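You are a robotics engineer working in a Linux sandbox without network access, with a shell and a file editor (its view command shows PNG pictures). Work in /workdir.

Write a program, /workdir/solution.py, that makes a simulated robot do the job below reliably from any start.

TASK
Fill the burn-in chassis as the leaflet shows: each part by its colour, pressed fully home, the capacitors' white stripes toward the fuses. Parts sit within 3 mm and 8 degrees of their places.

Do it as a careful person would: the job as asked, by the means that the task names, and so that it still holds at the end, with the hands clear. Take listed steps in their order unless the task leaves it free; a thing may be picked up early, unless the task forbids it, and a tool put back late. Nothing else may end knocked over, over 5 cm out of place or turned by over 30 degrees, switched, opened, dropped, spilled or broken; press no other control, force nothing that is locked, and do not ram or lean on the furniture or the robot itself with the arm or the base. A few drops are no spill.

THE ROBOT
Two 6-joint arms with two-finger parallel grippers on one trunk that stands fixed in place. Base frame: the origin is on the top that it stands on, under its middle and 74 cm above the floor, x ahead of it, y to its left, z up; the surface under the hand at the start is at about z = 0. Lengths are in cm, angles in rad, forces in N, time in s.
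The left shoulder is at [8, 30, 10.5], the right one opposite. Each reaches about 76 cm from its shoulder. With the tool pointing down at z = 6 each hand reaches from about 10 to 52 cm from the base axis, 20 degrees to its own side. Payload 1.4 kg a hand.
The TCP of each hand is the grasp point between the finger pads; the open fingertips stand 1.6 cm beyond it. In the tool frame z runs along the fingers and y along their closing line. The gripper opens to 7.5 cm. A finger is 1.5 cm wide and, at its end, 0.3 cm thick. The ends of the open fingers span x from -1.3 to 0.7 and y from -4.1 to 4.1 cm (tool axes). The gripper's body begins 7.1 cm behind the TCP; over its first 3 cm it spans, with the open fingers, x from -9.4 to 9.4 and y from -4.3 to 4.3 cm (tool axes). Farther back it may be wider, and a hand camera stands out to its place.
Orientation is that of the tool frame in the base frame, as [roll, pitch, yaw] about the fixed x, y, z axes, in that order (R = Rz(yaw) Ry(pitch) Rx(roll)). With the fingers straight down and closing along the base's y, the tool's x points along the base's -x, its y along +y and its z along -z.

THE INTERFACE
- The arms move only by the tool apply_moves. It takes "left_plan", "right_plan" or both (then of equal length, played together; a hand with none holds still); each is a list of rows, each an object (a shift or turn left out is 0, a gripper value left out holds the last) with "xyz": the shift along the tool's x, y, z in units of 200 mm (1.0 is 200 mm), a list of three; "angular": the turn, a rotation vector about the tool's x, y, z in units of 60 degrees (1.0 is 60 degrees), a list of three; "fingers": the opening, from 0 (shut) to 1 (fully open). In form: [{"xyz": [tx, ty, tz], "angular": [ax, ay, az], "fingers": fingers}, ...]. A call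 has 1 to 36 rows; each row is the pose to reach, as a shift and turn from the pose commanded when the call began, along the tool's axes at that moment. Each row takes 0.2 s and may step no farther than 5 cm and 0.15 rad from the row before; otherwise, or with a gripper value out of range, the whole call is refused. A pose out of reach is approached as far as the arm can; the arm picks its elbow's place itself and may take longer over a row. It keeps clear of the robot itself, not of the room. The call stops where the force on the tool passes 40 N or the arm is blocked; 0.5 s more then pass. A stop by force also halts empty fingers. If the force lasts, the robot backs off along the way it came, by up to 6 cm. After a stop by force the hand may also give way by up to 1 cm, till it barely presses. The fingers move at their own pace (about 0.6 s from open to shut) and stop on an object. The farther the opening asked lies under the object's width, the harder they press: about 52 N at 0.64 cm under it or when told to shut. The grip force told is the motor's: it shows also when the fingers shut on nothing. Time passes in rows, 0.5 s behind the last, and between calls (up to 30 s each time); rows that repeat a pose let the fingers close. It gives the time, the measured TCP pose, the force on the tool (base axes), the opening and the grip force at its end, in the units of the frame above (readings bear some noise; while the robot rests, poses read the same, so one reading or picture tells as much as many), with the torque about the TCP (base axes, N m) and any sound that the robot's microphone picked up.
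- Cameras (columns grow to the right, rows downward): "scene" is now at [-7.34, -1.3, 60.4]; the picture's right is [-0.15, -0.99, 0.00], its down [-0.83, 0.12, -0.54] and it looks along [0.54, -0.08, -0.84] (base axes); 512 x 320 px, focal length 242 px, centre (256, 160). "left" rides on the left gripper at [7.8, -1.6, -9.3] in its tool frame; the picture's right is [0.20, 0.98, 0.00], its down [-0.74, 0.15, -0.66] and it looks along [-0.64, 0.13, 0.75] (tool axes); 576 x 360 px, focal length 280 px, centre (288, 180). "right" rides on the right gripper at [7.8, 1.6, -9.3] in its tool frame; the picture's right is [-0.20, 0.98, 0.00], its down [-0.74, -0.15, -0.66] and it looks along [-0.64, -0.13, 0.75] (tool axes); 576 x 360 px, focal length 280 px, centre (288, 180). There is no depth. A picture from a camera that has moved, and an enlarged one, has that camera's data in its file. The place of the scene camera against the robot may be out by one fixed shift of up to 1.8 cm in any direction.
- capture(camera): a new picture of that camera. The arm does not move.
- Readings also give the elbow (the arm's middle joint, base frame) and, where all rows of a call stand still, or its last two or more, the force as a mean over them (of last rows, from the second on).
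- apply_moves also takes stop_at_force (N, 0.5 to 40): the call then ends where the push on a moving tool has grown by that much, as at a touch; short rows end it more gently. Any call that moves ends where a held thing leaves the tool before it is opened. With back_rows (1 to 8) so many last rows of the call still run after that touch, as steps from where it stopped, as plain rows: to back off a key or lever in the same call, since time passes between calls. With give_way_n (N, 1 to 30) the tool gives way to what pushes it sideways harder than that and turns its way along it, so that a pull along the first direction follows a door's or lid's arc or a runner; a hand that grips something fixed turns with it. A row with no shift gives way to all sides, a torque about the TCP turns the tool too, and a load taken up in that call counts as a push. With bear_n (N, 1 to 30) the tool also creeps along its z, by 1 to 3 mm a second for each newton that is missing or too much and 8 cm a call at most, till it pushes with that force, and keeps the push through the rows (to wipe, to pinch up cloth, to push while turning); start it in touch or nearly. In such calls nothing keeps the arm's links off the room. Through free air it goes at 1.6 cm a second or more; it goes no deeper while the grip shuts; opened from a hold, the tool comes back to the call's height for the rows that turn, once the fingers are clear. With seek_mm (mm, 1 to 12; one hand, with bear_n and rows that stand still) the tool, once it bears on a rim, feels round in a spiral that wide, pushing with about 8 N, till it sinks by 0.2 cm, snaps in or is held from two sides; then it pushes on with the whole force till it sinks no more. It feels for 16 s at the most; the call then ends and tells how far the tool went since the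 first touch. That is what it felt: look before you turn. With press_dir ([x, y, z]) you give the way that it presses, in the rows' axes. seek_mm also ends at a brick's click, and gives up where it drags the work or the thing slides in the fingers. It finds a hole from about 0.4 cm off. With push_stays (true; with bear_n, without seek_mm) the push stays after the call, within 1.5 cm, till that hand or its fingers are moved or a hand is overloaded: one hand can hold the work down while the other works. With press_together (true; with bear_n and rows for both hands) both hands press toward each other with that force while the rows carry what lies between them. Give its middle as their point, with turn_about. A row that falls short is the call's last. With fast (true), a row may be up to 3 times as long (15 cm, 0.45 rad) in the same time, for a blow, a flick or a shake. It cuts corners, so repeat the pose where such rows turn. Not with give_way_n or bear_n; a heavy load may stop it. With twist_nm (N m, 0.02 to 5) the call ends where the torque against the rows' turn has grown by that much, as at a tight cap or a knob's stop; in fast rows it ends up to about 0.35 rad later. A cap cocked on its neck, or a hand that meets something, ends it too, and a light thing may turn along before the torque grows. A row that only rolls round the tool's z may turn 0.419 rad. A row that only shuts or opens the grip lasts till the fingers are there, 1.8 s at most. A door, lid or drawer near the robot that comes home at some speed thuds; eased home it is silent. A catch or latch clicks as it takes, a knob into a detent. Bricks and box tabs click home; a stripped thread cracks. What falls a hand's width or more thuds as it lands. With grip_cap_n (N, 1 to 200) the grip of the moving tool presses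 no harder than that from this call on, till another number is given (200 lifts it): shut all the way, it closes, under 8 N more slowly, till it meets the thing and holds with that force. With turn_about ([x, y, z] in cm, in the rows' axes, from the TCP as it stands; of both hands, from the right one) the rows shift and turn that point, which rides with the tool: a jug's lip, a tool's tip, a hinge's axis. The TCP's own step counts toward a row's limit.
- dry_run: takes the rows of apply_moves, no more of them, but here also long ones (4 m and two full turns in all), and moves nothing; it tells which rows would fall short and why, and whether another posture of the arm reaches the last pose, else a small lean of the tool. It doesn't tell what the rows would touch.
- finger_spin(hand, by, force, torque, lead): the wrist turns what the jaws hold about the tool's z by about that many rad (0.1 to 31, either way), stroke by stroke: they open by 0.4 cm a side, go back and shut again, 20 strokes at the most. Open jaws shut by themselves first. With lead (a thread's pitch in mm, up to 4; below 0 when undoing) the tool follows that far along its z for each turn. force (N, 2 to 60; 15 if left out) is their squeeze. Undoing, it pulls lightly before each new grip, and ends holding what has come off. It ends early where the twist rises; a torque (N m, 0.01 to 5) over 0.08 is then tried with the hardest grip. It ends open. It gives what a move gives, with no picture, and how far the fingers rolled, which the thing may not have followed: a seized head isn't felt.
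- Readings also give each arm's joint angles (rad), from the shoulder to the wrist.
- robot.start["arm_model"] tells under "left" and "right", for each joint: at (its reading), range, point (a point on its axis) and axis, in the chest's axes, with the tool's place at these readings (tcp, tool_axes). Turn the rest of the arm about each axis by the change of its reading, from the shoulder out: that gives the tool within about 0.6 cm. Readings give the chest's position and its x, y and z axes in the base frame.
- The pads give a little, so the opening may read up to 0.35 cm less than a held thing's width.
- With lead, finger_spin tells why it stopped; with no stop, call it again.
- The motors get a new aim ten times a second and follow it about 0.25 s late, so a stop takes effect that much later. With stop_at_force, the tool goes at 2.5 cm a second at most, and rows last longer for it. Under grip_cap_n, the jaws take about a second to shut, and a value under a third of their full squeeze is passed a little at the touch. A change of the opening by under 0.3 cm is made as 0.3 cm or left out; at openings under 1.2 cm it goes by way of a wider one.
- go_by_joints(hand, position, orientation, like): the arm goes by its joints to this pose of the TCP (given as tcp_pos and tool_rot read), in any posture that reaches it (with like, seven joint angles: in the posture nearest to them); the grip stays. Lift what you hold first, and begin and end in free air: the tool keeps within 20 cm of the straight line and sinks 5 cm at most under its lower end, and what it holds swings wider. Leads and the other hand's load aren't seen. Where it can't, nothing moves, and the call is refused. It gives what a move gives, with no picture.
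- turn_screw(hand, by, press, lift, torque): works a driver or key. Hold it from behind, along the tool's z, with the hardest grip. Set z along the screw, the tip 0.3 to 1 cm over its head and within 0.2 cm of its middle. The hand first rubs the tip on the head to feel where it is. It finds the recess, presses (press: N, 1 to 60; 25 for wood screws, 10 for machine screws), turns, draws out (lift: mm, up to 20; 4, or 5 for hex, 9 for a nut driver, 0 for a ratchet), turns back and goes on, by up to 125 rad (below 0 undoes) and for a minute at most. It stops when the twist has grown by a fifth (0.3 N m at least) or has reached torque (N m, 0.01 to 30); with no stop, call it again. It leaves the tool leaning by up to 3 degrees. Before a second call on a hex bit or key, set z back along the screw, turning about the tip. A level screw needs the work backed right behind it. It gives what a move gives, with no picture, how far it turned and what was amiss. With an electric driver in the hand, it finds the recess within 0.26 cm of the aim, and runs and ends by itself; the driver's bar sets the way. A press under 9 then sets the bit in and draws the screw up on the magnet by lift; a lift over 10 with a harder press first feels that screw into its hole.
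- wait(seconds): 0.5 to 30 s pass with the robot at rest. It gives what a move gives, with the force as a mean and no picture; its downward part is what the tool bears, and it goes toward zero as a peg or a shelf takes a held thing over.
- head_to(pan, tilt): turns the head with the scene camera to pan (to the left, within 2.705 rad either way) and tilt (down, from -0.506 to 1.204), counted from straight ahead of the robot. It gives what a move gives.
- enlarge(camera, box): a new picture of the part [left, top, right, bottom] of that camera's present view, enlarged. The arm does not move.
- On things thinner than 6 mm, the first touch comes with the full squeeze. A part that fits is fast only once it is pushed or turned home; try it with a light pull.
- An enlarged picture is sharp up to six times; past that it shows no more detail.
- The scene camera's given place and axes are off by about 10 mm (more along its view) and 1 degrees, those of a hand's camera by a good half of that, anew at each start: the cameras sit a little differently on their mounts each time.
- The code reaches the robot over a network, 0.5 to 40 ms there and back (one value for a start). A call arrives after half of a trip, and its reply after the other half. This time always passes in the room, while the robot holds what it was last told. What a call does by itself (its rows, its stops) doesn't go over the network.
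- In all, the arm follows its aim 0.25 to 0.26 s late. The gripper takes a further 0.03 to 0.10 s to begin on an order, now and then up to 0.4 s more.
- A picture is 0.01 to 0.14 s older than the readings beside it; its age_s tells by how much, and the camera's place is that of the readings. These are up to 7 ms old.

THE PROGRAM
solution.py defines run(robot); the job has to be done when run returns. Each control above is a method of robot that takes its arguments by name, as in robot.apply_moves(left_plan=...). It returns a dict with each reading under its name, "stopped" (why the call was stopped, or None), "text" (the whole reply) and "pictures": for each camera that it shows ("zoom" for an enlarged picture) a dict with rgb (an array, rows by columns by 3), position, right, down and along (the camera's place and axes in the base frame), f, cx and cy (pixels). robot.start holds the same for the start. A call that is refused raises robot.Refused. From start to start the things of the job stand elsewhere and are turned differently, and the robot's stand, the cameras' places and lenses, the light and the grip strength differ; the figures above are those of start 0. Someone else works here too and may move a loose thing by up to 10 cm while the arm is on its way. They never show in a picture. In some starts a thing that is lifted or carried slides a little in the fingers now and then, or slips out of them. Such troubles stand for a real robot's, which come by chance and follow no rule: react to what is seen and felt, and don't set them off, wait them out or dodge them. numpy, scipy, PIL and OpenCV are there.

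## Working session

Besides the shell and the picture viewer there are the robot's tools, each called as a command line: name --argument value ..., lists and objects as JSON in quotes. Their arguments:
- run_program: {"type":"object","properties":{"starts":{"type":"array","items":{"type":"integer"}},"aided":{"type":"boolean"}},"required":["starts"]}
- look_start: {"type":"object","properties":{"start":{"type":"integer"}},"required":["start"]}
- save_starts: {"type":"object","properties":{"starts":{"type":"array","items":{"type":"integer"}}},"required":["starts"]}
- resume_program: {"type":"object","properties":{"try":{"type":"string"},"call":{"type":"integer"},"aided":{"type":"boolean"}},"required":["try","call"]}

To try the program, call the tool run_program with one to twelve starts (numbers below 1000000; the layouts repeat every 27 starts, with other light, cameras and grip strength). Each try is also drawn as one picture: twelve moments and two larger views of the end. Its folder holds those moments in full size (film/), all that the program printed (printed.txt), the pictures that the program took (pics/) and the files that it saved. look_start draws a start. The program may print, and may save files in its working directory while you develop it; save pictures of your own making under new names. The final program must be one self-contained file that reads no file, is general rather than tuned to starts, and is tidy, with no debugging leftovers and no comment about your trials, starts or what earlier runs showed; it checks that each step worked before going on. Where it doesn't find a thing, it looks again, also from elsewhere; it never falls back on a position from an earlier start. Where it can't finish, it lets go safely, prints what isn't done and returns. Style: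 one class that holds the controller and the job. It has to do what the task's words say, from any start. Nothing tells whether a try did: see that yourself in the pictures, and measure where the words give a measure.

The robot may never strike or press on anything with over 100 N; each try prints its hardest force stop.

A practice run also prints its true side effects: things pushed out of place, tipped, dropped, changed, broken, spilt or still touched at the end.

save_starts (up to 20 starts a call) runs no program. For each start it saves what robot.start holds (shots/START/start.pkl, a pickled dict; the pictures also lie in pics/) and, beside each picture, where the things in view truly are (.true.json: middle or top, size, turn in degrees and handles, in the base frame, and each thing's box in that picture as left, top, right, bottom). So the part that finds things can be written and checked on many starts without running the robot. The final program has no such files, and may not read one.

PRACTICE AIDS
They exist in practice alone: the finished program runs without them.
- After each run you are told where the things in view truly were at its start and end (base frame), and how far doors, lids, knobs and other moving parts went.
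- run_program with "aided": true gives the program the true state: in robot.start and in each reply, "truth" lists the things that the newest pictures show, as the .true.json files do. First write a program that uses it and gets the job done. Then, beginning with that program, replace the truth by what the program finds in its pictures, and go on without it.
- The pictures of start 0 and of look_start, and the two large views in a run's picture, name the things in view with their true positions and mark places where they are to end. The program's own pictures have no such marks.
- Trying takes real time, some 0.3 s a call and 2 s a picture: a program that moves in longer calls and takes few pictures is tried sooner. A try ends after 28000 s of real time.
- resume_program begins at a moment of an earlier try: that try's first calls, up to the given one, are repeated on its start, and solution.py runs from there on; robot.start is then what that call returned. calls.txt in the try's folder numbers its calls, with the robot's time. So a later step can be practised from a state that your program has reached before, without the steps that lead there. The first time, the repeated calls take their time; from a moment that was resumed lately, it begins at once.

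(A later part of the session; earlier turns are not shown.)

```bash
cd /workdir; cat src/55_cal.py src/60_plan.py
```

```text
    # ------------------------------------------------------------ cameras and calibration

    def camera(self, eye):
        return eye.pose if eye is self.head else self.tool(eye) @ eye.mount

    def look(self, eye, target=None, zoom=1.0):
        """A view from the head or a hand, enlarged around the target if there is one."""
        if target is None:
            return make_view(self.robot.capture(camera=eye.name)["pictures"][eye.name], self.camera(eye), eye.gains)
        size = np.array(eye.lens["rgb"].shape[1::-1])
        local = carry(invert(self.camera(eye)), [target])[0]
        pixel = (eye.lens["cx"], eye.lens["cy"]) + eye.lens["f"] * local[:2] / max(local[2], 1)
        corner = np.clip(pixel - size / zoom / 2, 0, size - size / zoom)
        reply = self.robot.enlarge(camera=eye.name, box=np.r_[corner, corner + size / zoom].tolist())
        return make_view(reply["pictures"]["zoom"], self.camera(eye), eye.gains)

    def arm_bodies(self):
        return [body for arm in self.arms for body in self.hand(arm) + self.limbs(arm)]

    def screens(self, eye):
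        """The robot's bodies that can hide things from this camera."""
        if eye is self.head:
            return self.arm_bodies()
        own = finger_bodies(eye.width) + (part_bodies(eye.held) if eye.held else [])
        other = self.other(eye)
        return [moved(body, self.tool(eye)) for body in own] + self.hand(other) + self.limbs(other)

    def sights(self, arm, target, near, far, room):
        """Angles at which the hand's camera looks at the target, with so much room around the arm."""
        back = unit(self.rng.normal(size=(900, 3)) * (0.5, 0.5, 0.2) + EZ)
        right = unit(np.cross(back, self.rng.normal(size=back.shape)))
        cameras = rigid(np.stack([right, np.cross(right, back), -back], -1),
                        target + back * self.rng.uniform(near, far, (len(back), 1)))
        angles, margins = self.solve(arm, cameras @ invert(arm.mount))
        angles = angles[margins > 0.1][:150]
        return angles[self.headroom(arm, angles, self.obstacles(arm)) > room] if len(angles) else angles

    def set_errors(self, errors):
        """Apply errors of the robot's stand and of each arm's joints, base and tool to the model."""
        errors = errors * ERROR_SIZES
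        for arm, (offsets, base, tip) in zip(self.arms, errors[6:].reshape(2, 3, 6)):
            arm.offsets, arm.tip = offsets, nudge(np.eye(4), tip)
            arm.base = nudge(np.eye(4), errors[:6]) @ self.stand @ nudge(np.eye(4), base)

    def learn(self, arm, camera):
        """Refit the model of the arms, given that this hand's camera is now at this pose."""
        def misses(errors):
            self.set_errors(errors)
            found = [errors]
            for arm in self.arms:
                if arm.sightings:
                    angles, poses = map(np.array, zip(*arm.sightings))
                    miss = gap(poses, self.tool(arm, angles)) / (0.06, 0.06, 0.06, 0.004, 0.004, 0.004)
                    found.append((miss / (1 + (miss / 3) ** 2) ** 0.25).ravel())
            return np.concatenate(found)

        arm.sightings = [(angles, pose) for angles, pose in arm.sightings if length(angles - arm.angles) > 0.1]
        arm.sightings.append((arm.angles, camera @ invert(arm.mount)))
        self.errors = least_squares(misses, self.errors, max_nfev=12).x
        self.set_errors(self.errors)

    def find_mount(self, arm):
        """Find where the camera sits on the hand, by the fingertips open and shut."""
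        for x, y in ((15, 17), (12, 12), (19, 22), (22, 12)):
            pose = rigid(about(EZ, arm.side) @ DOWN, (x, -y * arm.side, 11))
            self.travel(arm, inverse(arm.chain, pose)[0])
            views, widths = [], []
            for opening in (0, OPEN):
                self.play(arm, [arm.aim] * 6, opening)
                views.append(self.look(arm, carry(self.tool(arm), [APEX])[0], 2.2))
                widths.append(arm.width)
            mount = fit_mount(views, widths[1], arm.mount)
            if mount is not None:
                arm.mount = mount
                return
        raise RuntimeError(f"the {arm.name} camera does not show the fingertips")

    def calibrate(self, arm):
        """Look at the chassis from many postures, to learn where the arm truly is."""
        colours = []
        for _ in range(14):
            known = len(arm.sightings)
            if known == 7:
                arm.gains = BOARD_COLOUR / np.median(np.concatenate(colours), 0)
                return
            target = np.array([0, -3 * arm.side, PANEL_TOP]) + self.rng.normal(size=3) * (1.5, 2, 0)
            sights = self.sights(arm, target, 19, 34, 5.5 if known < 2 else 3.5)
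            if not len(sights):
                continue
            novelty = [length((sights - angles) * (2, 1.5, 1.5, 1, 1, 0.6)) for angles, _ in arm.sightings]
            merit = (np.min(novelty, 0) if known else 0) - 0.3 * length(sights - arm.angles)
            self.travel(arm, sights[np.argmax(merit)])
            view = mask_off(self.look(arm), self.screens(arm))
            fit = fit_chassis(view, self.rng, 2.0 if known < 2 else 0.8)
            if fit:
                view.pose = fit.camera
                self.learn(arm, fit.camera)
                colours.append(board_colours(mask_off(view, self.things() + self.screens(arm))))
        raise RuntimeError(f"the {arm.name} camera does not show the chassis")

    # ------------------------------------------------------------ finding things

    def turn_head(self, pan, tilt):
        """Turn the head; gives its view in the base frame."""
        self.read(self.robot.head_to(pan=float(pan), tilt=float(tilt)))
        picture = self.robot.capture(camera="scene")["pictures"]["scene"]
        self.head.pose = camera_pose(picture)
        return make_view(picture, self.head.pose, self.head.gains)

    def find_chassis(self):
        """Find the chassis, turn the head to it and set the world frame on it."""
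        for pan, tilt in product((-0.25, 0.35, -0.85), (0.95, 0.65)):
            for guess in chassis_guesses(self.turn_head(pan, tilt)):
                ahead = guess[:3, 3] - self.head.pose[:3, 3]
                whole = self.turn_head(np.arctan2(ahead[1], ahead[0]), np.arctan2(-ahead[2], length(ahead[:2])))
                view = self.look(self.head, guess[:3, 3] + PANEL_TOP * EZ, 3.5)
                ways = reframed(view, guess), reframed(view, guess @ HALF_TURN)
                fits = [fit for fit in (fit_chassis(way, self.rng, 1.0) for way in ways) if fit]
                if fits:
                    self.head.pose = whole.pose = max(fits, key=lambda fit: fit.matched).camera
                    self.chassis, self.stand = np.eye(4), invert(levelled(view.pose @ invert(self.head.pose)))
                    self.set_errors(self.errors)
                    self.meetings = self.stand @ rigid(Rotation.random(6000, random_state=self.rng).as_matrix(),
                                                       self.rng.uniform(*MEETING_ZONE, (6000, 3)))
                    colours = board_colours(mask_off(whole, self.things() + self.arm_bodies()))
                    self.head.gains = BOARD_COLOUR / np.median(colours, 0)
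                    return
        raise RuntimeError("the chassis was not found")

    def read_leaflet(self):
        """Find the leaflet and read from it which colour goes into each socket."""
        for y, zoom in product((-15, 5, -35, 25), (3, 2)):
            for _, sheet in leaflet_panels(self.look(self.head, (20, y, 6), zoom)):
                view = self.look(self.head, sheet[:3, 3] + np.mean(PANEL_LEVELS) * EZ, 6)
                for quad, sheet in leaflet_panels(view):
                    self.wanted = read_panel(view, quad) or {}
                    if self.wanted:
                        self.leaflet = [solid(carry(sheet, LEAFLET))]
                        return
        raise RuntimeError("the leaflet could not be read")

    def align(self, eye, view):
        """Set a view in its true place by the sockets, and note if the chassis has moved; False if they don't show."""
        masked = mask_off(view, self.fittings() + self.loose_bodies() + self.screens(eye))
        guesses = [(self.chassis, doubt) for doubt in (0.3, 0.8, 2.0)]
        if eye is self.head:
            guesses += [(guess if guess[0, 0] > 0 else guess @ HALF_TURN, 1.0) for guess in chassis_guesses(view)]
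        best = None
        for guess, doubt in guesses:
            fit = fit_chassis(reframed(masked, guess), self.rng, doubt)
            if fit and (best is None or fit.matched > 1.1 * best.matched):
                best = fit
            if best and best.share > 0.68:
                break
        if best is None:
            return False
        chassis = levelled(view.pose @ invert(best.camera))
        if length(gap(self.chassis, chassis) * (1, 1, 1, 12, 12, 12)) > 0.3:
            self.chassis = chassis
        view.pose = self.chassis @ best.camera
        return True

    def supports(self, place, without=None):
        """The bodies near a place on which a part could rest."""
        return [body for body in self.things(without) if distance([body], place[None], 6)[0] < 6]

    def belongs(self, part, socket):
        return (part.shape.name, part.colour) == (SOCKETS[socket][0], self.wanted[socket])

    def register(self, part):
        """Note a part that has been found: as placed if it stands in a socket that it belongs in."""
        for socket in SOCKETS:
            home = self.home(socket)
            raised = shift(np.clip(part.pose[2, 3] - home[2, 3], 0, KINDS[part.shape.name].pin) * EZ) @ home
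            if socket not in self.placed and self.belongs(part, socket) and apart(part.shape, part.pose, raised) < 0.6:
                self.placed[socket] = part
                return
        self.loose.append(part)

    def collect(self, eye, view):
        """Bring the list of loose parts up to date with a view."""
        screens = self.screens(eye)
        self.loose = [part for part in self.loose if still_there(mask_off(view, self.things(part) + screens), part)]
        older, tried = list(self.loose), np.zeros((0, 3))
        while len(tried) < 20:
            spots = coloured_spots(view, self.fittings() + self.loose_bodies() + screens)
            spot = next((spot for spot in spots if (length(tried - spot.place) > 1).all()), None)
            if spot is None:
                break
            beside = [length(part.pose[:3, 3] - spot.place) < 3 and lookalikes(part.colour) == lookalikes(spot.colour)
                      for part in older]
            if any(beside):  # the colour shows past the outline of a known part, which is then fitted anew
                self.forget(older.pop(np.argmax(beside)))
                continue
            tried = np.r_[tried, [spot.place]]
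            close = mask_off(self.look(eye, spot.place, 6 if eye is self.head else 2.2), self.things() + screens)
            close.depth[depth_map(close, self.loose_bodies()) < FAR] = 0
            part = recognise([close], spot.place, spot.colour, self.supports(spot.place), self.rng)
            if part:
                part.view, part.tries = close, 0
                self.register(part)

    def survey(self):
        """With the arms out of the way, look at the chassis and over the whole table with the head."""
        for arm in self.arms:
            self.park(arm)
        view = self.look(self.head, self.chassis[:3, 3] + PANEL_TOP * EZ, 3.5)
        self.align(self.head, view)
        for socket, part in self.placed.items():
            part.pose = self.home(socket)
            if not still_there(mask_off(view, self.things(part) + self.arm_bodies()), part):
                self.done.discard(socket)
        for x, y in ((6, 0), (4, 27), (4, -27), (-18, 22), (-18, -22)):
            self.collect(self.head, self.look(self.head, (x, y, 0), 2))

    # ------------------------------------------------------------ planning

    def blindness(self, arm, tools):
        """The cost of having few sockets in the hand camera's picture at each of these poses."""
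        local = carry(invert(tools @ arm.mount) @ self.chassis, SOCKET_SPOTS)
        field = 0.9 * np.array([arm.lens["cx"], arm.lens["cy"]]) / arm.lens["f"]
        return ramp((abs(local[..., :2]) < local[..., 2:] * field).all(-1).sum(-1), 6, 2) ** 2

    def seating_costs(self, arm, part, grips, socket):
        """How hard it is to seat the part with each of the grips."""
        shape, tools = part.shape, self.home(socket) @ invert(grips)
        lift = shift((KINDS[shape.name].pin + HOVER + 0.3) * EZ)
        margins = np.minimum(self.solve(arm, tools)[1], self.solve(arm, lift @ tools)[1])
        lean = np.arccos(grips[:, 2, 2].clip(-1, 1))
        costs = np.full(len(grips), NEVER)
        fine = np.flatnonzero((margins > 0.02) & (lean < 0.85))
        if len(fine):
            grips, tools, bodies = grips[fine], tools[fine], self.things(part)
            room = finger_room(shape, grips, tools, bodies, opened=0.35)
            bulk = distance(bodies, carry(tools, bulk_points([arm.side]))).min(-1)
            tips = carry(invert(grips), [TIP * EZ, (TIP - 1) * EZ - 0.4 * EX])
            slant = np.arccos(np.sum(unit(grips[:, :3, 3] - arm.mount[:3, 3]) * grips[:, :3, 2], 1))
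            costs[fine] = (ramp(slant, 0.7, 0.25) ** 2 + 0.6 * lean[fine] ** 2 + self.blindness(arm, lift @ tools)
                           + 0.8 * ramp(margins[fine], 0.15, 0.02) ** 2
                           + 0.8 * ramp(room, 0.6, 0.1) ** 2 + 0.5 * ramp(bulk, 2, 0.7)
                           + ramp(length(tips[..., :2].mean(1)), 0.4, 1.4) + grip_costs(shape, grips)
                           + NEVER * ((room < 0.1) | (bulk < 0.7) | (slant < 0.22)))
        return costs

    def plan_press(self, arm, socket):
        """The best pose in which the shut fingertips stand on the part in the socket, and their lowest point."""
        part = self.placed[socket]
        yaw, lean = grid(spread(np.pi, 0.25), np.linspace(-0.6, 0.6, 9)).T
        spins = np.r_[[self.tool(arm)[:3, :3]], about(EZ, yaw) @ about(EY, lean) @ DOWN]
        points = np.outer(np.interp(spins[:, 2, 0], (-0.1, 0.1), FINGER[0, 2:0:-1]), EX) + TIP * EZ
        tools = rigid(spins, self.home(socket)[:3, 3] + part.shape.half[2] * EZ) @ shift(-points)
        raised = shift((KINDS[part.shape.name].pin + 0.4) * EZ) @ tools
        angles, margins = self.solve(arm, np.array([tools, raised]))
        room = self.headroom(arm, angles[0], self.things(part) + self.frame(arm), 0)
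        costs = (3 * (1 + spins[:, 2, 2]) + 0.4 * length(angles[1] - arm.angles) + self.blindness(arm, raised)
                 + ramp(margins.min(0), 0.15, 0.02) ** 2 + ramp(room, 1.2, 0.3) ** 2
                 + 0.3 * part.tries * self.rng.random(len(tools)) + NEVER * ((margins.min(0) < 0.02) | (room < 0.3)))
        best = costs.argmin()
        return Record(cost=costs[best], arm=arm, tool=tools[best], point=points[best], raised=angles[1, best])

    def meeting_merits(self, arm, grip, meetings):
        """How well the arm, with this grip, holds the part at each of the poses and backs off from it."""
        tools = meetings @ invert(grip)
        angles, margins = self.solve(arm, tools)
        fine = (margins > 0) & (carry(tools, OUTPOSTS)[..., 2].min(-1) > 7.5)
        merits = np.full(len(tools), -1, np.float32)
        if fine.any():
            backed = self.solve(arm, tools[fine] @ shift(-BACK_OFF * EZ))[1]
            merits[fine] = np.min([margins[fine], backed + 0.05, 1.45 - angles[fine, 2]], 0).clip(max=0.3)
        return merits

    def passing_costs(self, arm, shape, grips):
        """The cost of passing the part from this arm, at each of the grips, to each grip of the other."""
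        table = self.passing_table(shape)
        room = hand_room(shape, grips, table.grips)
        reach = np.zeros(room.shape)
        for i, grip in enumerate(grips):
            merits = self.meeting_merits(arm, grip, self.meetings)
            clear, useful = np.flatnonzero(room[i] > 0.15), merits > 0.05
            both = np.minimum(table.merits[self.other(arm).name][clear][:, useful], merits[useful])
            reach[i, clear] = both.max(1, initial=0)
        return (1 + 1.5 * ramp(room, 0.7, 0.15) ** 2 + 0.8 * ramp(reach, 0.3, 0.08) ** 2
                + 0.5 * grip_costs(shape, table.grips) + NEVER * (reach < 0.08))

    def passing_table(self, shape):
        """The grips for passing a kind of part, and what it costs to go from one to the next."""
        if shape.name not in self.tables:
            grips = passing_grips(shape)
            merits = {arm.name: np.array([self.meeting_merits(arm, grip, self.meetings) for grip in grips])
                      for arm in self.arms}
            table = self.tables[shape.name] = Record(grips=grips, merits=merits)
            table.costs = {arm.name: self.passing_costs(arm, shape, grips) for arm in self.arms}
        return self.tables[shape.name]

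    def direct_costs(self, arm, part, grips, socket):
        return np.array([self.seating_costs(arm, part, grips @ twin, socket) for twin in twins(part.shape)])

    def indirect_costs(self, arm, part, grips, socket):
        """The cost of getting the part home by way of each grip of the other hand."""
        table = self.passing_table(part.shape)
        left = direct = {each.name: self.direct_costs(each, part, table.grips, socket).min(0) for each in self.arms}
        for _ in range(2):
            onward = {each.name: (table.costs[each.name] + left[self.other(each).name]).min(1) for each in self.arms}
            left = {name: np.minimum(direct[name], onward[name]) for name in direct}
        return self.passing_costs(arm, part.shape, grips) + left[self.other(arm).name]

    def visits(self, part):
        return sum(length(place - part.pose[:3, 3]) < 1.5 for place in self.visited)

    def approach_costs(self, arm, part, angles):
        """The cost of being at each of these angles to look at a loose part, with the other arm parked."""
        eyes = (self.tool(arm, angles) @ arm.mount)[:, :3, 3]
        hidden = hidden_share(self.things(part), eyes, carry(part.pose, corners((0, 0, 0), 0.6 * part.shape.half)))
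        return 2 * ramp(hidden, 0.2, 0.8) + NEVER * (self.headroom(arm, angles, self.parked(self.other(arm)), 4) < 3)

    def pick_options(self, arm, part):
        """The best ways for the arm to take hold of a loose part, with the slack of the open fingers."""
        shape, loose = part.shape, self.loose_bodies(part)
        walls = self.furniture() + self.fittings() + self.frame(arm)
        grips = pick_grips(shape)
        grips = grips[(part.pose @ invert(grips))[:, 2, 2] < -0.35]
        tools = part.pose @ invert(grips)
        angles, margins = self.solve(arm, np.array([tools, tools @ shift(-4.5 * EZ), shift(2 * EZ) @ tools]))
        keep = np.flatnonzero(margins.min(0) > 0.03)
        keep = keep[finger_room(shape, grips[keep], tools[keep], GROUND, 0.4) > -0.03]
        if not len(keep):
            return None
        grips, tools, angles, margins = grips[keep], tools[keep], angles[:, keep], margins.min(0)[keep]
        slacks, risks = np.array([0.3, 0.5, 0.8]), []
        for slack in slacks:
            room = np.minimum(finger_room(shape, grips, tools, walls, slack), slack)
            crowd = finger_room(shape, grips, tools, loose, slack)
            risks.append(1.5 * ramp(room, 0.7, 0) ** 2 + 6 * np.maximum(-room, 0) + NEVER * (room < -0.3)
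                         + 2 * ramp(crowd, 0.4, -0.6) ** 2)
        bulk = distance(GROUND + walls + loose, carry(tools, bulk_points([arm.side]))).min(-1)
        folded = np.minimum(own_room(arm.chain, angles[0]), own_room(arm.chain, angles[1]))
        slacks, risks = slacks[np.argmin(risks, 0)], np.min(risks, 0) + grip_costs(shape, grips)
        costs = (risks + 0.6 * (1 + tools[:, 2, 2]) + 0.5 * ramp(margins, 0.15, 0.03) ** 2
                 + 0.6 * abs(tools[:, 2, 1]) + 0.5 * ramp(bulk, 2, 0.5) + NEVER * ((bulk < 0.5) | (folded < 0.5))
                 + self.approach_costs(arm, part, angles[1]))
        chosen = []
        for i in np.argsort(costs)[:np.sum(costs < NEVER)]:
            if len(chosen) < 36 and all(abs(gap(tools[i], tools[chosen])) @ (1, 1, 0.2, 3, 3, 3) > 0.6):
                chosen.append(i)
        return chosen and Record(grips=grips[chosen], slacks=slacks[chosen], costs=costs[chosen], risks=risks[chosen])

    def plan_pick(self, arms, parts, socket, near=None):
        """The cheapest way to get one of the parts into the socket, starting near a pose if given."""
        best = Record(cost=NEVER)
        for arm, part in product(arms, parts):
            options = self.pick_options(arm, part)
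            if not options:
                continue
            tools, tight = part.pose @ invert(options.grips), options.risks > TIGHT
            costs = options.costs + 3 * tight + self.visits(part) * self.rng.normal(0.7, 0.1, len(tools))
            if near is not None:
                costs = costs + 0.4 * ramp(length(gap(near, tools)[:, 3:]), 0.1, 0.7)
            onward = self.direct_costs(arm, part, options.grips, socket).min(0)
            if costs.min() + 1 < min(best.cost, (costs + onward).min()):
                onward = np.minimum(onward, self.indirect_costs(arm, part, options.grips, socket).min(1))
            i = np.argmin(costs + onward)
            if costs[i] + onward[i] < best.cost:
                opening = grip_widths(part.shape, options.grips[i]) + 2 * options.slacks[i]
                best = Record(cost=costs[i] + onward[i], step=self.pick, arm=arm, part=part, socket=socket,
                              tool=tools[i], grip=options.grips[i], opening=opening, tight=tight[i])
        return best if best.cost < NEVER else None

    def push_options(self, part):
        """The best few shifts that slide a loose part into the open, and their costs."""
        bodies = self.furniture() + self.fittings() + self.loose_bodies(part)
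        points = carry(part.pose, np.r_[part.shape.probes, part.shape.tips])
        heading, reach = grid(spread(np.pi, 0.13), (2, 3.5, 5, 7, 9)).T
        ways = about(EZ, heading)[..., 0] * reach[:, None]
        room = distance(bodies, points + ways[:, None, None] * np.linspace(0, 1, 10)[:, None, None], 1.5)
        scraping = min(room[0, 0].min(), 0) - room.min((1, 2))
        rolling = length(np.cross(unit(ways), part.pose[:3, 2])) * (part.shape.name == "capacitor")
        costs = (2 * ramp(room[:, -1].min(1), 1.2, 0) + 3 * ramp(room[:, -1], 1.2, 0).mean(1) + 0.08 * reach
                 + 4 * np.maximum(scraping, 0) + rolling ** 2 + 0.4 * ramp(abs(np.sin(2 * (
                     heading - np.arctan2(part.pose[1, 2], part.pose[0, 2])))), 0.2, 1)
                 + NEVER * ((scraping > 0.25) | (room[0, 0].min() < -0.4) | (points[:, 2].min() > 1.5)))
        best = np.argsort(costs)[:min(np.sum(costs < NEVER), 40)]
        return zip(ways[best], costs[best])

    def plan_push(self, arms, parts):
        """The best way to push one of the parts into the open with the shut fingertips."""
        best = Record(cost=NEVER)
        yaw, lean = grid(spread(np.pi, 0.26), (-0.5, -0.25, 0, 0.25, 0.5)).T
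        spins = about(EZ, yaw) @ about(EY, lean) @ DOWN
        for arm, part in product(arms, parts):
            points = np.concatenate([body.points for body in part_bodies(part)])
            bodies = self.things(part) + self.frame(arm)
            for way, cost in self.push_options(part):
                if cost > best.cost:
                    break
                behind = ((points - part.pose[:3, 3]) @ unit(way)).min() - 1.1
                start = (part.pose[:3, 3] + behind * unit(way)) * (1, 1, 0) + (points[:, 2].min() + 0.55) * EZ
                tools = rigid(spins, start) @ shift(-TIP * EZ)
                stops = np.array([5 * EZ, 0 * EZ, way / 2, way + 0.6 * unit(way)])
                angles, margins = self.solve(arm, shift(stops)[:, None] @ tools)
                room = np.min([self.headroom(arm, each, bodies, 0) for each in angles[1:]], 0)
                room = np.minimum(room, distance(part_bodies(part), carry(tools, finger_points(0))).min(1))
                costs = (cost + lean ** 2 + 2 * ramp(room, 0.45, 0) ** 2 + self.approach_costs(arm, part, angles[0])
                         + self.visits(part) * self.rng.normal(0.7, 0.2, len(tools))
                         + NEVER * ((margins.min(0) < 0.05) | (room < 0.05) | (abs(angles[0] - angles[-1]).max(1) > 1)))
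                i = costs.argmin()
                if costs[i] < best.cost:
                    best = Record(cost=costs[i], step=self.push, arm=arm, part=part, tool=tools[i], way=stops[-1])
        return best if best.cost < NEVER else None

    def arms_apart(self, arm, angles, others):
        """How far each arm's links stay from the other arm, at each pair of this arm's angles and the other's."""
        limbs, hands = [], []
        for each, q in ((arm, angles), (self.other(arm), others)):
            limbs.append(carry(each.base, limb_points(each.chain, q + each.offsets).reshape(len(q), -1, 3)))
            hands.append(carry(self.tool(each, q), OUTPOSTS))
        pairs = (limbs[0], limbs[1], 2 * LIMB), (limbs[0], hands[1], LIMB), (limbs[1], hands[0], LIMB)
        return np.min([length(a[:, None] - b[:, :, None]).min((1, 2)) - radius for a, b, radius in pairs], 0)

    def plan_meeting(self, giver, costs):
        """Where the hands meet for the cheapest pass: the giver's angles and the taker's grip."""
        taker, part = self.other(giver), giver.held
        table, bodies = self.passing_table(part.shape), self.things() + self.frame(giver)
        own = self.meeting_merits(giver, part.pose, self.meetings)

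        def score(meetings):
            holding = self.solve(giver, meetings @ invert(part.pose))[0]
            room = [self.headroom(giver, holding, bodies, 4)]
            for back in (0, 7):
                taking = self.solve(taker, meetings @ invert(grip) @ shift(-back * EZ))[0]
                room += [self.headroom(taker, taking, bodies, 4), self.arms_apart(giver, holding, taking) - 0.7]
            merits = np.min([self.meeting_merits(giver, part.pose, meetings), self.meeting_merits(taker, grip, meetings),
                             0.06 * (np.min(room, 0) - 1)], 0)
            return merits + (merits > 0.06) * (1 - 0.01 * meetings[:, 2, 3] - 0.02 * length(holding - giver.angles))

        for i in np.argsort(costs)[:min(np.sum(costs < NEVER), 12)]:
            grip, merits = table.grips[i], np.minimum(own, table.merits[taker.name][i])
            seeds = self.meetings[np.argsort(-merits)[:min(np.sum(merits > 0), 100)]]
            best = climb(score, seeds, np.repeat((3, 0.25), 3), 6, self.rng)[:1]
            if score(best)[0] > 0.06:
                return self.solve(giver, best[0] @ invert(part.pose))[0], grip
        raise RuntimeError("the hands cannot meet")
```

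```bash
cd /workdir; cat src/70_job.py src/90_run.py
```

```text
    # ------------------------------------------------------------ picking up and passing on

    def forget(self, part):
        self.loose = [other for other in self.loose if other is not part]

    def locate(self, arm, part):
        """Bring the record of a loose part up to date by the hand's camera."""
        place = part.pose[:3, 3]
        self.loose = [other for other in self.loose if other is part or other.colour != part.colour
                      or length(other.pose[:3, 3] - place) > 2]
        view = mask_off(self.look(arm, place, 2), self.things(part) + self.screens(arm))
        found = recognise([view, part.view], place, part.colour, self.supports(place, part), self.rng, part.pose)
        if found is None or length(found.pose[:3, 3] - place) > (2 if found.shape is part.shape else 1):
            self.forget(part)
            raise RuntimeError("a part is no longer where it was")
        vars(part).update(vars(found))

    def stand_off(self, arm, tool, back):
        """The angles that keep the tool so far back from a pose, or as far as the arm can."""
        angles, margins = self.solve(arm, tool @ shift(np.linspace(-back, -3, 8)[:, None] * EZ))
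        return angles[np.argmax(margins > 0.03)]

    def close_on(self, arm, part, tool):
        """Slide the open fingers over a part, from just in front of it, and shut them."""
        self.glide(arm, tool, 0.6)
        self.steer(arm, tool, GRASP_TOLERANCE, 1)
        miss = gap(np.eye(4), invert(tool) @ self.tool(arm))[:3]
        grip = squared(part.shape, invert(self.tool(arm)) @ part.pose)
        if abs(miss[1]) > 0.6 or length(miss) > 0.9 or (length(miss) > 0.4 and grip_costs(part.shape, grip) >= NEVER):
            raise RuntimeError("the fingers did not get round the part")
        self.set_fingers(arm, 0)
        if abs(arm.width + PAD_GIVE - grip_widths(part.shape, grip)) > 0.4:
            raise RuntimeError("the fingers did not close on the part")
        return Record(**{**vars(part), "pose": grip})

    def check_grip(self, arm):
        """Look whether the part is between the fingers, and how it sits there."""
        part = arm.held
        view = self.look(arm, (self.tool(arm) @ part.pose)[:3, 3], 1.8)
        view.pose = arm.mount
        fit = fit_held(mask_off(view, finger_bodies(arm.width)), part, arm.width, self.rng)
        if fit.shown < 0.2 or fit.share < 0.45:
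            raise RuntimeError("the part is not seen in the fingers")
        part.pose = fit.pose

    def lift(self, arm, height):
        """Raise the held part straight up, pulling harder while it sticks."""
        goal = shift(height * EZ) @ self.tool(arm)
        self.glide(arm, goal, 0.5)
        for force in (8, 16, 24, 32):
            if goal[2, 3] - self.tool(arm)[2, 3] < height / 2:
                return
            self.press(arm, arm.held.pose[:3, 3], -force)
        raise RuntimeError("the part is stuck")

    def pick(self, plan):
        """Look at the part from close by, take hold of it and lift it."""
        arm, part = plan.arm, plan.part
        kind, tight = (part.shape, part.colour), plan.tight
        self.park(self.other(arm))
        for _ in range(3):
            looked = plan.tool
            self.travel(arm, self.stand_off(arm, looked, entry(part.shape, plan.grip) + 3), plan.opening + 1)
            self.locate(arm, part)
            plan = self.plan_pick([arm], [part], plan.socket, looked)
            if plan is None or plan.tight > tight or part.shape is not kind[0] or part.colour != kind[1]:
                raise RuntimeError("the part does not lie as it seemed to")
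            if length(gap(looked, plan.tool) * (1, 1, 1, 4, 4, 4)) < 2.5:
                break
        else:
            raise RuntimeError("the part looks different from each side")
        self.set_fingers(arm, plan.opening)
        before = plan.tool @ shift(-(entry(part.shape, plan.grip) + 0.5) * EZ)
        self.glide(arm, before)
        self.steer(arm, before, GRASP_TOLERANCE)
        bodies = self.things(part) + self.screens(arm)
        if not still_there(mask_off(self.look(arm, part.pose[:3, 3], 1.6), bodies), part):
            self.forget(part)
            raise RuntimeError("a part is no longer where it was")
        arm.held = self.close_on(arm, part, plan.tool)
        arm.held.tries = 0
        self.forget(part)
        self.lift(arm, 2.5)
        self.check_grip(arm)

    def push(self, plan):
        """Push a part that lies too close to something into the open, and look where it has got to."""
        arm, part = plan.arm, plan.part
        self.park(self.other(arm))
        self.travel(arm, self.solve(arm, shift(6 * EZ) @ plan.tool)[0], 0)
        self.locate(arm, part)
        plan = self.plan_push([arm], [part])
        if plan is None:
            raise RuntimeError("the part does not lie as it seemed to")
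        self.travel(arm, self.solve(arm, shift(4.5 * EZ) @ plan.tool)[0])
        self.glide(arm, plan.tool, 0.5)
        self.steer(arm, plan.tool, GRASP_TOLERANCE, 1)
        if length(gap(plan.tool, self.tool(arm))[:3]) > 0.6:
            raise RuntimeError("the fingers did not get behind the part")
        self.forget(part)
        self.glide(arm, shift(plan.way) @ plan.tool, 0.4)
        self.glide(arm, shift(5 * EZ - unit(plan.way)) @ self.tool(arm))
        self.survey()

    def find_offered(self, taker):
        """The pose of the part in the other hand, set right by this hand's camera if that sees it well."""
        giver = self.other(taker)
        part, pose = giver.held, self.tool(giver) @ giver.held.pose
        hands = [moved(body, self.tool(arm)) for arm in self.arms for body in hand_bodies(arm.width, [])]
        fit = fit_offered(mask_off(self.look(taker, pose[:3, 3], 1.8), hands), part, pose, self.rng)
        if fit.matched < 15 or fit.share < 0.5:
            return pose
        part.votes = part.votes + fit.votes
        return fit.pose

    def hand_over(self, giver, costs):
        """Pass the part to the other hand, by the cheapest of its grips that can be had."""
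        taker, shape = self.other(giver), giver.held.shape
        self.park(taker)
        holding, grip = self.plan_meeting(giver, costs)
        self.travel(giver, holding)
        self.check_grip(giver)
        if hand_room(shape, giver.held.pose[None], grip[None])[0, 0] < 0.1:
            raise RuntimeError("the part has slid in the fingers")
        pose = self.tool(giver) @ giver.held.pose
        self.travel(taker, self.stand_off(taker, pose @ invert(grip), 7), grip_widths(shape, grip) + 1.0)
        pose = self.find_offered(taker)
        before = pose @ invert(grip) @ shift(-(entry(shape, grip) + 0.4) * EZ)
        self.glide(taker, before)
        self.steer(taker, before, GRASP_TOLERANCE)
        offered = Record(**{**vars(giver.held), "pose": pose})
        taker.held, giver.held = self.close_on(taker, offered, pose @ invert(grip)), None
        self.release(giver, -self.tool(giver)[:3, 2] * BACK_OFF)
        self.check_grip(taker)
        self.park(giver)

    def release(self, arm, way):
        """Open the fingers a little and take them away."""
        arm.held = None
        self.relax(arm)
        self.set_fingers(arm, arm.width + 0.8)
        self.glide(arm, shift(way) @ self.tool(arm), 0.7)

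    def put_down(self, arm):
        """Lay the held part down on a free place, as flat as the grip allows."""
        self.park(self.other(arm))
        part, bodies = arm.held, self.obstacles(arm)
        places = self.rng.uniform((-20, -30, 0), (12, 30, 0), (3000, 3))
        places = places[carry(invert(arm.base), places)[:, 0] > 19]
        inward = -distance([solid(block(*BOARD.centre, BOARD.half, -9, 9))], places)
        places[:, 2] = BOARD_TOP * (inward > 0)
        places = places[(distance(bodies[len(GROUND):], places + EZ, 6) > 4) & (abs(inward) > 2.5)]
        spins = about(EZ, self.rng.uniform(-np.pi, np.pi, len(places))) @ turn(
            self.rng.normal(size=places.shape) * 0.5) @ DOWN
        points = np.concatenate([finger_points(arm.width)] + [body.points for body in part_bodies(part)])
        tools = rigid(spins, places + (0.1 - (spins[:, 2] @ points.T).min(1))[:, None] * EZ)
        angles, margins = self.solve(arm, np.array([shift(3 * EZ) @ tools, tools]))
        fine = np.flatnonzero(margins.min(0) > 0.05)
        fine = fine[self.headroom(arm, angles[0, fine], bodies, 4) > 2.8] if len(fine) else fine
        if not len(fine):
            raise RuntimeError("there is no free place for the part")
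        middles = (tools[fine] @ part.pose)[:, :3, 3]
        best = fine[np.argmin(middles[:, 2] - places[fine, 2] + 0.03 * length(middles[:, :2]))]
        self.travel(arm, angles[0, best])
        self.glide(arm, tools[best], 0.5)
        self.release(arm, 4 * EZ)

    # ------------------------------------------------------------ seating

    def sight_chassis(self, arm):
        """A view from a hand over the chassis, set in its true place by the sockets."""
        view = self.look(arm)
        if not self.align(arm, view):
            raise RuntimeError("the sockets are not seen")
        return view

    def sight_pins(self, arm, bias):
        """The true pose of the tool, and that of the pins' tips in its frame."""
        view, part = self.sight_chassis(arm), arm.held
        tool, view.pose = view.pose @ invert(arm.mount), arm.mount
        fit = refine_held(mask_off(view, finger_bodies(arm.width)), part, part.pose)
        if fit.share < 0.6 or apart(part.shape, fit.pose, part.pose) > 0.2:
            self.check_grip(arm)
        else:
            part.pose = fit.pose
        return tool, shift(bias) @ part.pose @ shift(part.shape.tips.mean(0))

    def sinking(self, arm, angles, tips, depth):
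        """The step of the shoulder alone that takes the pins so far down."""
        rate = np.diff((self.tool(arm, angles + np.outer((0, 0.01), SHOULDER)) @ tips)[:, 2, 3]) / 0.01
        return -depth / rate * SHOULDER

    def line_up(self, arm, socket, bias):
        """Hold the pins over their holes, so that lowering the arm from its shoulder takes them in."""
        shape = arm.held.shape
        for allowed in np.linspace(0.05, 0.12, 7):
            tool, tips = self.sight_pins(arm, bias)
            touch = self.home(socket) @ shift(shape.half[2] * EZ)
            drift = self.tool(arm) @ invert(tool)
            height = (tool @ tips)[2, 3] - SOCKET_TOP
            landing = invert(drift) @ self.tool(arm, arm.angles + self.sinking(arm, arm.angles, tips, height)) @ tips
            pins = shape.tips * (1, 1, 0)
            miss = length((carry(landing, pins) - carry(touch, pins))[:, :2]).max()
            if miss < allowed and height < HOVER + 0.5 and landing[2, 2] < -0.997:
                break
            angles, margin = self.solve(arm, drift @ touch @ invert(tips))
            if margin < -0.03:
                raise RuntimeError("the socket is out of reach with this grip")
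            goal = self.tool(arm, angles - self.sinking(arm, angles, tips, HOVER)) @ tips
            step = self.best_step(arm, tips, goal, SEAT_TOLERANCE)
            if abs(step).max() < 0.002:
                break
            self.drive(arm, np.linspace(arm.angles, arm.angles + step, 4)[1:])
            self.relax(arm)
        return tips, height

    def sink(self, arm, tips, depth, rows):
        """Lower the pins by so much, from the shoulder alone."""
        step = self.sinking(arm, arm.angles, tips, depth)
        self.drive(arm, np.linspace(arm.angles, arm.angles + step, rows + 1)[1:])

    def enter(self, arm, socket):
        """Get the pins into their holes."""
        bias = np.zeros(3)
        for _ in range(5):
            tips, height = self.line_up(arm, socket, bias)
            self.sink(arm, tips, height + 0.7, 8)
            self.press(arm, tips[:3, 3], ENTERING_FORCE)
            try:
                tool, tips = self.sight_pins(arm, bias)
                depth = SOCKET_TOP - (tool @ tips)[2, 3]
            except RuntimeError:
                tool, depth = self.tool(arm), 0.0
            if depth > 0.3:
                return
            low = self.tool(arm)[2, 3]
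            self.sink(arm, tips, -HOVER, 3)
            self.relax(arm)
            if self.tool(arm)[2, 3] < low + HOVER / 3:
                return  # the holes hold the pins back
            # The pins stood on the socket, which tells how far they are from the camera.
            sight = tips[:3, 3] - arm.mount[:3, 3]
            bias = (bias + sight * depth / (tool[2, :3] @ sight)).clip(-0.25, 0.25)
        raise RuntimeError("the pins do not find their holes")

    def seat(self, arm, socket):
        """Push the held part into the socket and let go of it."""
        part, kind = arm.held, KINDS[arm.held.shape.name]
        self.park(self.other(arm))
        for height in (2.0, 0.4):
            costs = self.direct_costs(arm, part, part.pose[None], socket)[:, 0]
            if costs.min() >= NEVER:
                raise RuntimeError("the part cannot be seated with this grip")
            part.pose = part.pose @ twins(part.shape)[costs.argmin()]
            tool = shift((kind.pin + HOVER + height) * EZ) @ self.home(socket) @ invert(part.pose)
            self.travel(arm, self.solve(arm, tool)[0])
            if height > 1:
                self.sight_chassis(arm)
                self.check_grip(arm)
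        self.anchor(arm)
        self.enter(arm, socket)
        self.press(arm, carry(part.pose, part.shape.tips).mean(0), *SEATING_FORCES)
        part.tries, self.placed[socket] = 0, part
        lowest = carry(self.tool(arm), finger_points(arm.width))[:, 2].min()
        self.release(arm, (SOCKET_TOP + 2 * kind.half[2] + kind.pin + 0.4 - lowest) * EZ)

    def inspect(self, arm, socket):
        """How far the part in the socket stands above its place, and the hand's true pose."""
        view, part = self.sight_chassis(arm), self.placed[socket]
        tool = view.pose @ invert(arm.mount)
        view = mask_off(view, self.fittings(part) + [moved(body, tool) for body in finger_bodies(arm.width)])
        height = seated_height(view, part, self.home(socket))
        if height == FAR:
            if part.tries > 1:
                del self.placed[socket]
            raise RuntimeError("the part does not stand in its socket")
        part.view, part.pose = view, shift(height * EZ) @ self.home(socket)
        return height, tool

    def press_home(self, socket):
        """Press the part in the socket home with the shut fingertips, and look whether it is."""
        part = self.placed[socket]
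        plan = min((self.plan_press(arm, socket) for arm in self.arms), key=lambda plan: plan.cost)
        arm, part.tries = plan.arm, part.tries + 1
        if plan.cost >= NEVER:
            raise RuntimeError("no hand can press on the part")
        self.park(self.other(arm))
        grip = invert(plan.tool) @ self.home(socket)
        self.travel(arm, plan.raised, 0)
        height, tool = self.inspect(arm, socket)
        for allowed in (0.18, 0.25):
            goal = self.tool(arm) @ invert(tool) @ self.home(socket) @ invert(grip)
            over = shift((height + 0.4) * EZ) @ goal
            self.glide(arm, over, 0.5)
            self.steer(arm, over, GRASP_TOLERANCE)
            self.glide(arm, shift(-0.2 * EZ) @ goal, 0.25)
            self.press(arm, plan.point, *PRESSING_FORCES)
            self.glide(arm, shift(1.5 * EZ) @ goal, 0.5)
            height, tool = self.inspect(arm, socket)
            if height < allowed:
                return self.done.add(socket)
        if part.tries > 1:
            self.loose.append(self.placed.pop(socket))
        raise RuntimeError("the part does not go home")

    # ------------------------------------------------------------ the job

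    def deliver(self, arm, socket):
        """Pass the held part from hand to hand until it can be seated, and seat it."""
        for _ in range(5):
            part, grip = arm.held, arm.held.pose[None]
            onward = self.indirect_costs(arm, part, grip, socket)[0]
            if self.direct_costs(arm, part, grip, socket).min() < min(onward.min(), NEVER):
                return self.seat(arm, socket)
            self.hand_over(arm, onward)
            arm = self.other(arm)
        raise RuntimeError("no grip was found that seats the part")

    def on_chassis(self, part):
        return (abs((invert(self.chassis) @ part.pose)[:2, 3]) < CHASSIS_HALF).all()

    def choose(self, socket):
        """Plan to pick up a part for the socket, or to push one clear; every third try goes the other way."""
        spares = [part for part in self.loose if self.belongs(part, socket)]
        strays = [part for part in spares if self.on_chassis(part) and self.visits(part) < 3]
        plan = self.plan_pick(self.arms, strays, socket) or self.plan_pick(self.arms, spares, socket)
        if plan is None or plan.tight != (self.visits(plan.part) % 3 == 2):
            return self.plan_push(self.arms, spares) or plan
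        return plan

    def search(self, socket):
        """Plan how to get at a part for the socket; where that fails, look again, from ever more places."""
        stops = [None, None] + [part.pose[:3, 3] for part in self.loose if part.colour == self.wanted[socket]]
        for i, place in enumerate(stops + list(TOUR)):
            if i == 1:
                self.survey()
            if place is not None:
                self.look_closer(place)
            if socket in self.placed:
                return None
            if plan := self.choose(socket):
                return plan
        self.setbacks[socket] += 3
        raise RuntimeError(f"no part for {socket} is found within reach")

    def look_closer(self, place):
        """Look at a place on the table with a hand's camera."""
        self.loose = [part for part in self.loose if length(part.pose[:3, 3] - place) > 1]
        for arm in sorted(self.arms, key=lambda arm: arm.side * place[1]):
            self.park(self.other(arm))
            sights = self.sights(arm, place, 18, 28, 3.5)
            if len(sights):
                eyes = (self.tool(arm, sights) @ arm.mount)[:, :3, 3]
                hidden = hidden_share(self.things(), eyes, place + drum(1.5, [0.3], 6))
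                self.travel(arm, sights[np.argmin(length(sights - arm.angles) + 5 * hidden)])
                return self.collect(arm, self.look(arm))

    def back_off(self, arm):
        """Get a hand into free air: parked if it is empty, else where its camera sees the part well."""
        def cramped():
            return self.headroom(arm, arm.angles[None], self.obstacles(arm), arm.width)[0] < 1.5

        if arm.width < 0.6:
            arm.held = None
        if arm.held is None:
            if arm.opening < 0.5:
                self.set_fingers(arm, arm.width + 1.0)
            for _ in range(2):
                if cramped():
                    self.glide(arm, self.tool(arm) @ shift(-3.5 * EZ), 0.5)
            return self.park(arm)
        if cramped():
            self.lift(arm, 2.5)
        sights = self.sights(arm, np.array([-12, -10 * arm.side, 0]), 22, 30, 3)
        if len(sights):
            self.travel(arm, sights[np.argmin(length(sights - arm.angles))])

    def attempt(self, step, *arguments):
        """Take a step; gives whether it went without a setback."""
        try:
            step(*arguments)
        except (RuntimeError, self.robot.Refused) as setback:
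            print("Setback:", setback)
            return False
        return True

    def holder(self):
        return next((arm for arm in self.arms if arm.held), None)

    def recover(self):
        """After a setback, free both hands, and look round unless the part is still held."""
        for arm in sorted(self.arms, key=lambda arm: arm.held is not None):
            self.attempt(self.back_off, arm)
        if self.holder() is None:
            self.attempt(self.survey)

    def advance(self, socket):
        """Do what comes next for the socket: fetch a part, bring the one that is held, or press it home."""
        if arm := self.holder():
            arm.held.tries += 1
            if arm.held.tries > 3 or socket in self.placed or not self.belongs(arm.held, socket):
                self.put_down(arm)
                return self.survey()
            self.check_grip(arm)
        elif socket not in self.placed and (plan := self.search(socket)):
            self.visited.append(plan.part.pose[:3, 3])
            self.setbacks[socket] += plan.step == self.push
            plan.step(plan)
        if self.holder():
            self.deliver(self.holder(), socket)
        if socket in self.placed:
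            self.press_home(socket)

    def next_socket(self):
        """The socket to work on: one of the first step that is not done, or None."""
        left = [socket for socket in SOCKETS if socket not in self.done and self.setbacks[socket] < PATIENCE]
        arm = self.holder()
        return min(left, default=None, key=lambda socket: (
            list(KINDS).index(SOCKETS[socket][0]), not (arm and self.belongs(arm.held, socket)),
            (socket in self.placed) == bool(arm), self.setbacks[socket] // 4))

    def fill(self):
        """Fill the sockets in the order of the leaflet's steps."""
        while (socket := self.next_socket()) is not None:
            if not self.attempt(self.advance, socket):
                self.setbacks[socket] += 1
                self.recover()

    def prepare(self):
        """Find the chassis, the leaflet and the parts, and learn where the hands truly are."""
        for arm in self.arms:
            self.anchor(arm)
        for arm in self.arms:
            self.park(arm)
        self.find_chassis()
        self.read_leaflet()
        self.survey()
        for arm in self.arms:
            self.find_mount(arm)
            self.calibrate(arm)
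            self.park(arm)

    def work(self):
        """Do the job, look it over, and leave with the hands empty and clear."""
        if self.attempt(self.prepare):
            self.fill()
            self.attempt(self.survey)
            self.fill()
        for arm in self.arms:
            if arm.held:
                self.attempt(self.put_down, arm)
            self.attempt(self.park, arm)
        missing = [socket for socket in SOCKETS if socket not in self.done]
        print("Not done: " + ", ".join(missing) if missing else "All parts are home.")


def run(robot):
    ChassisFiller(robot).work()
```

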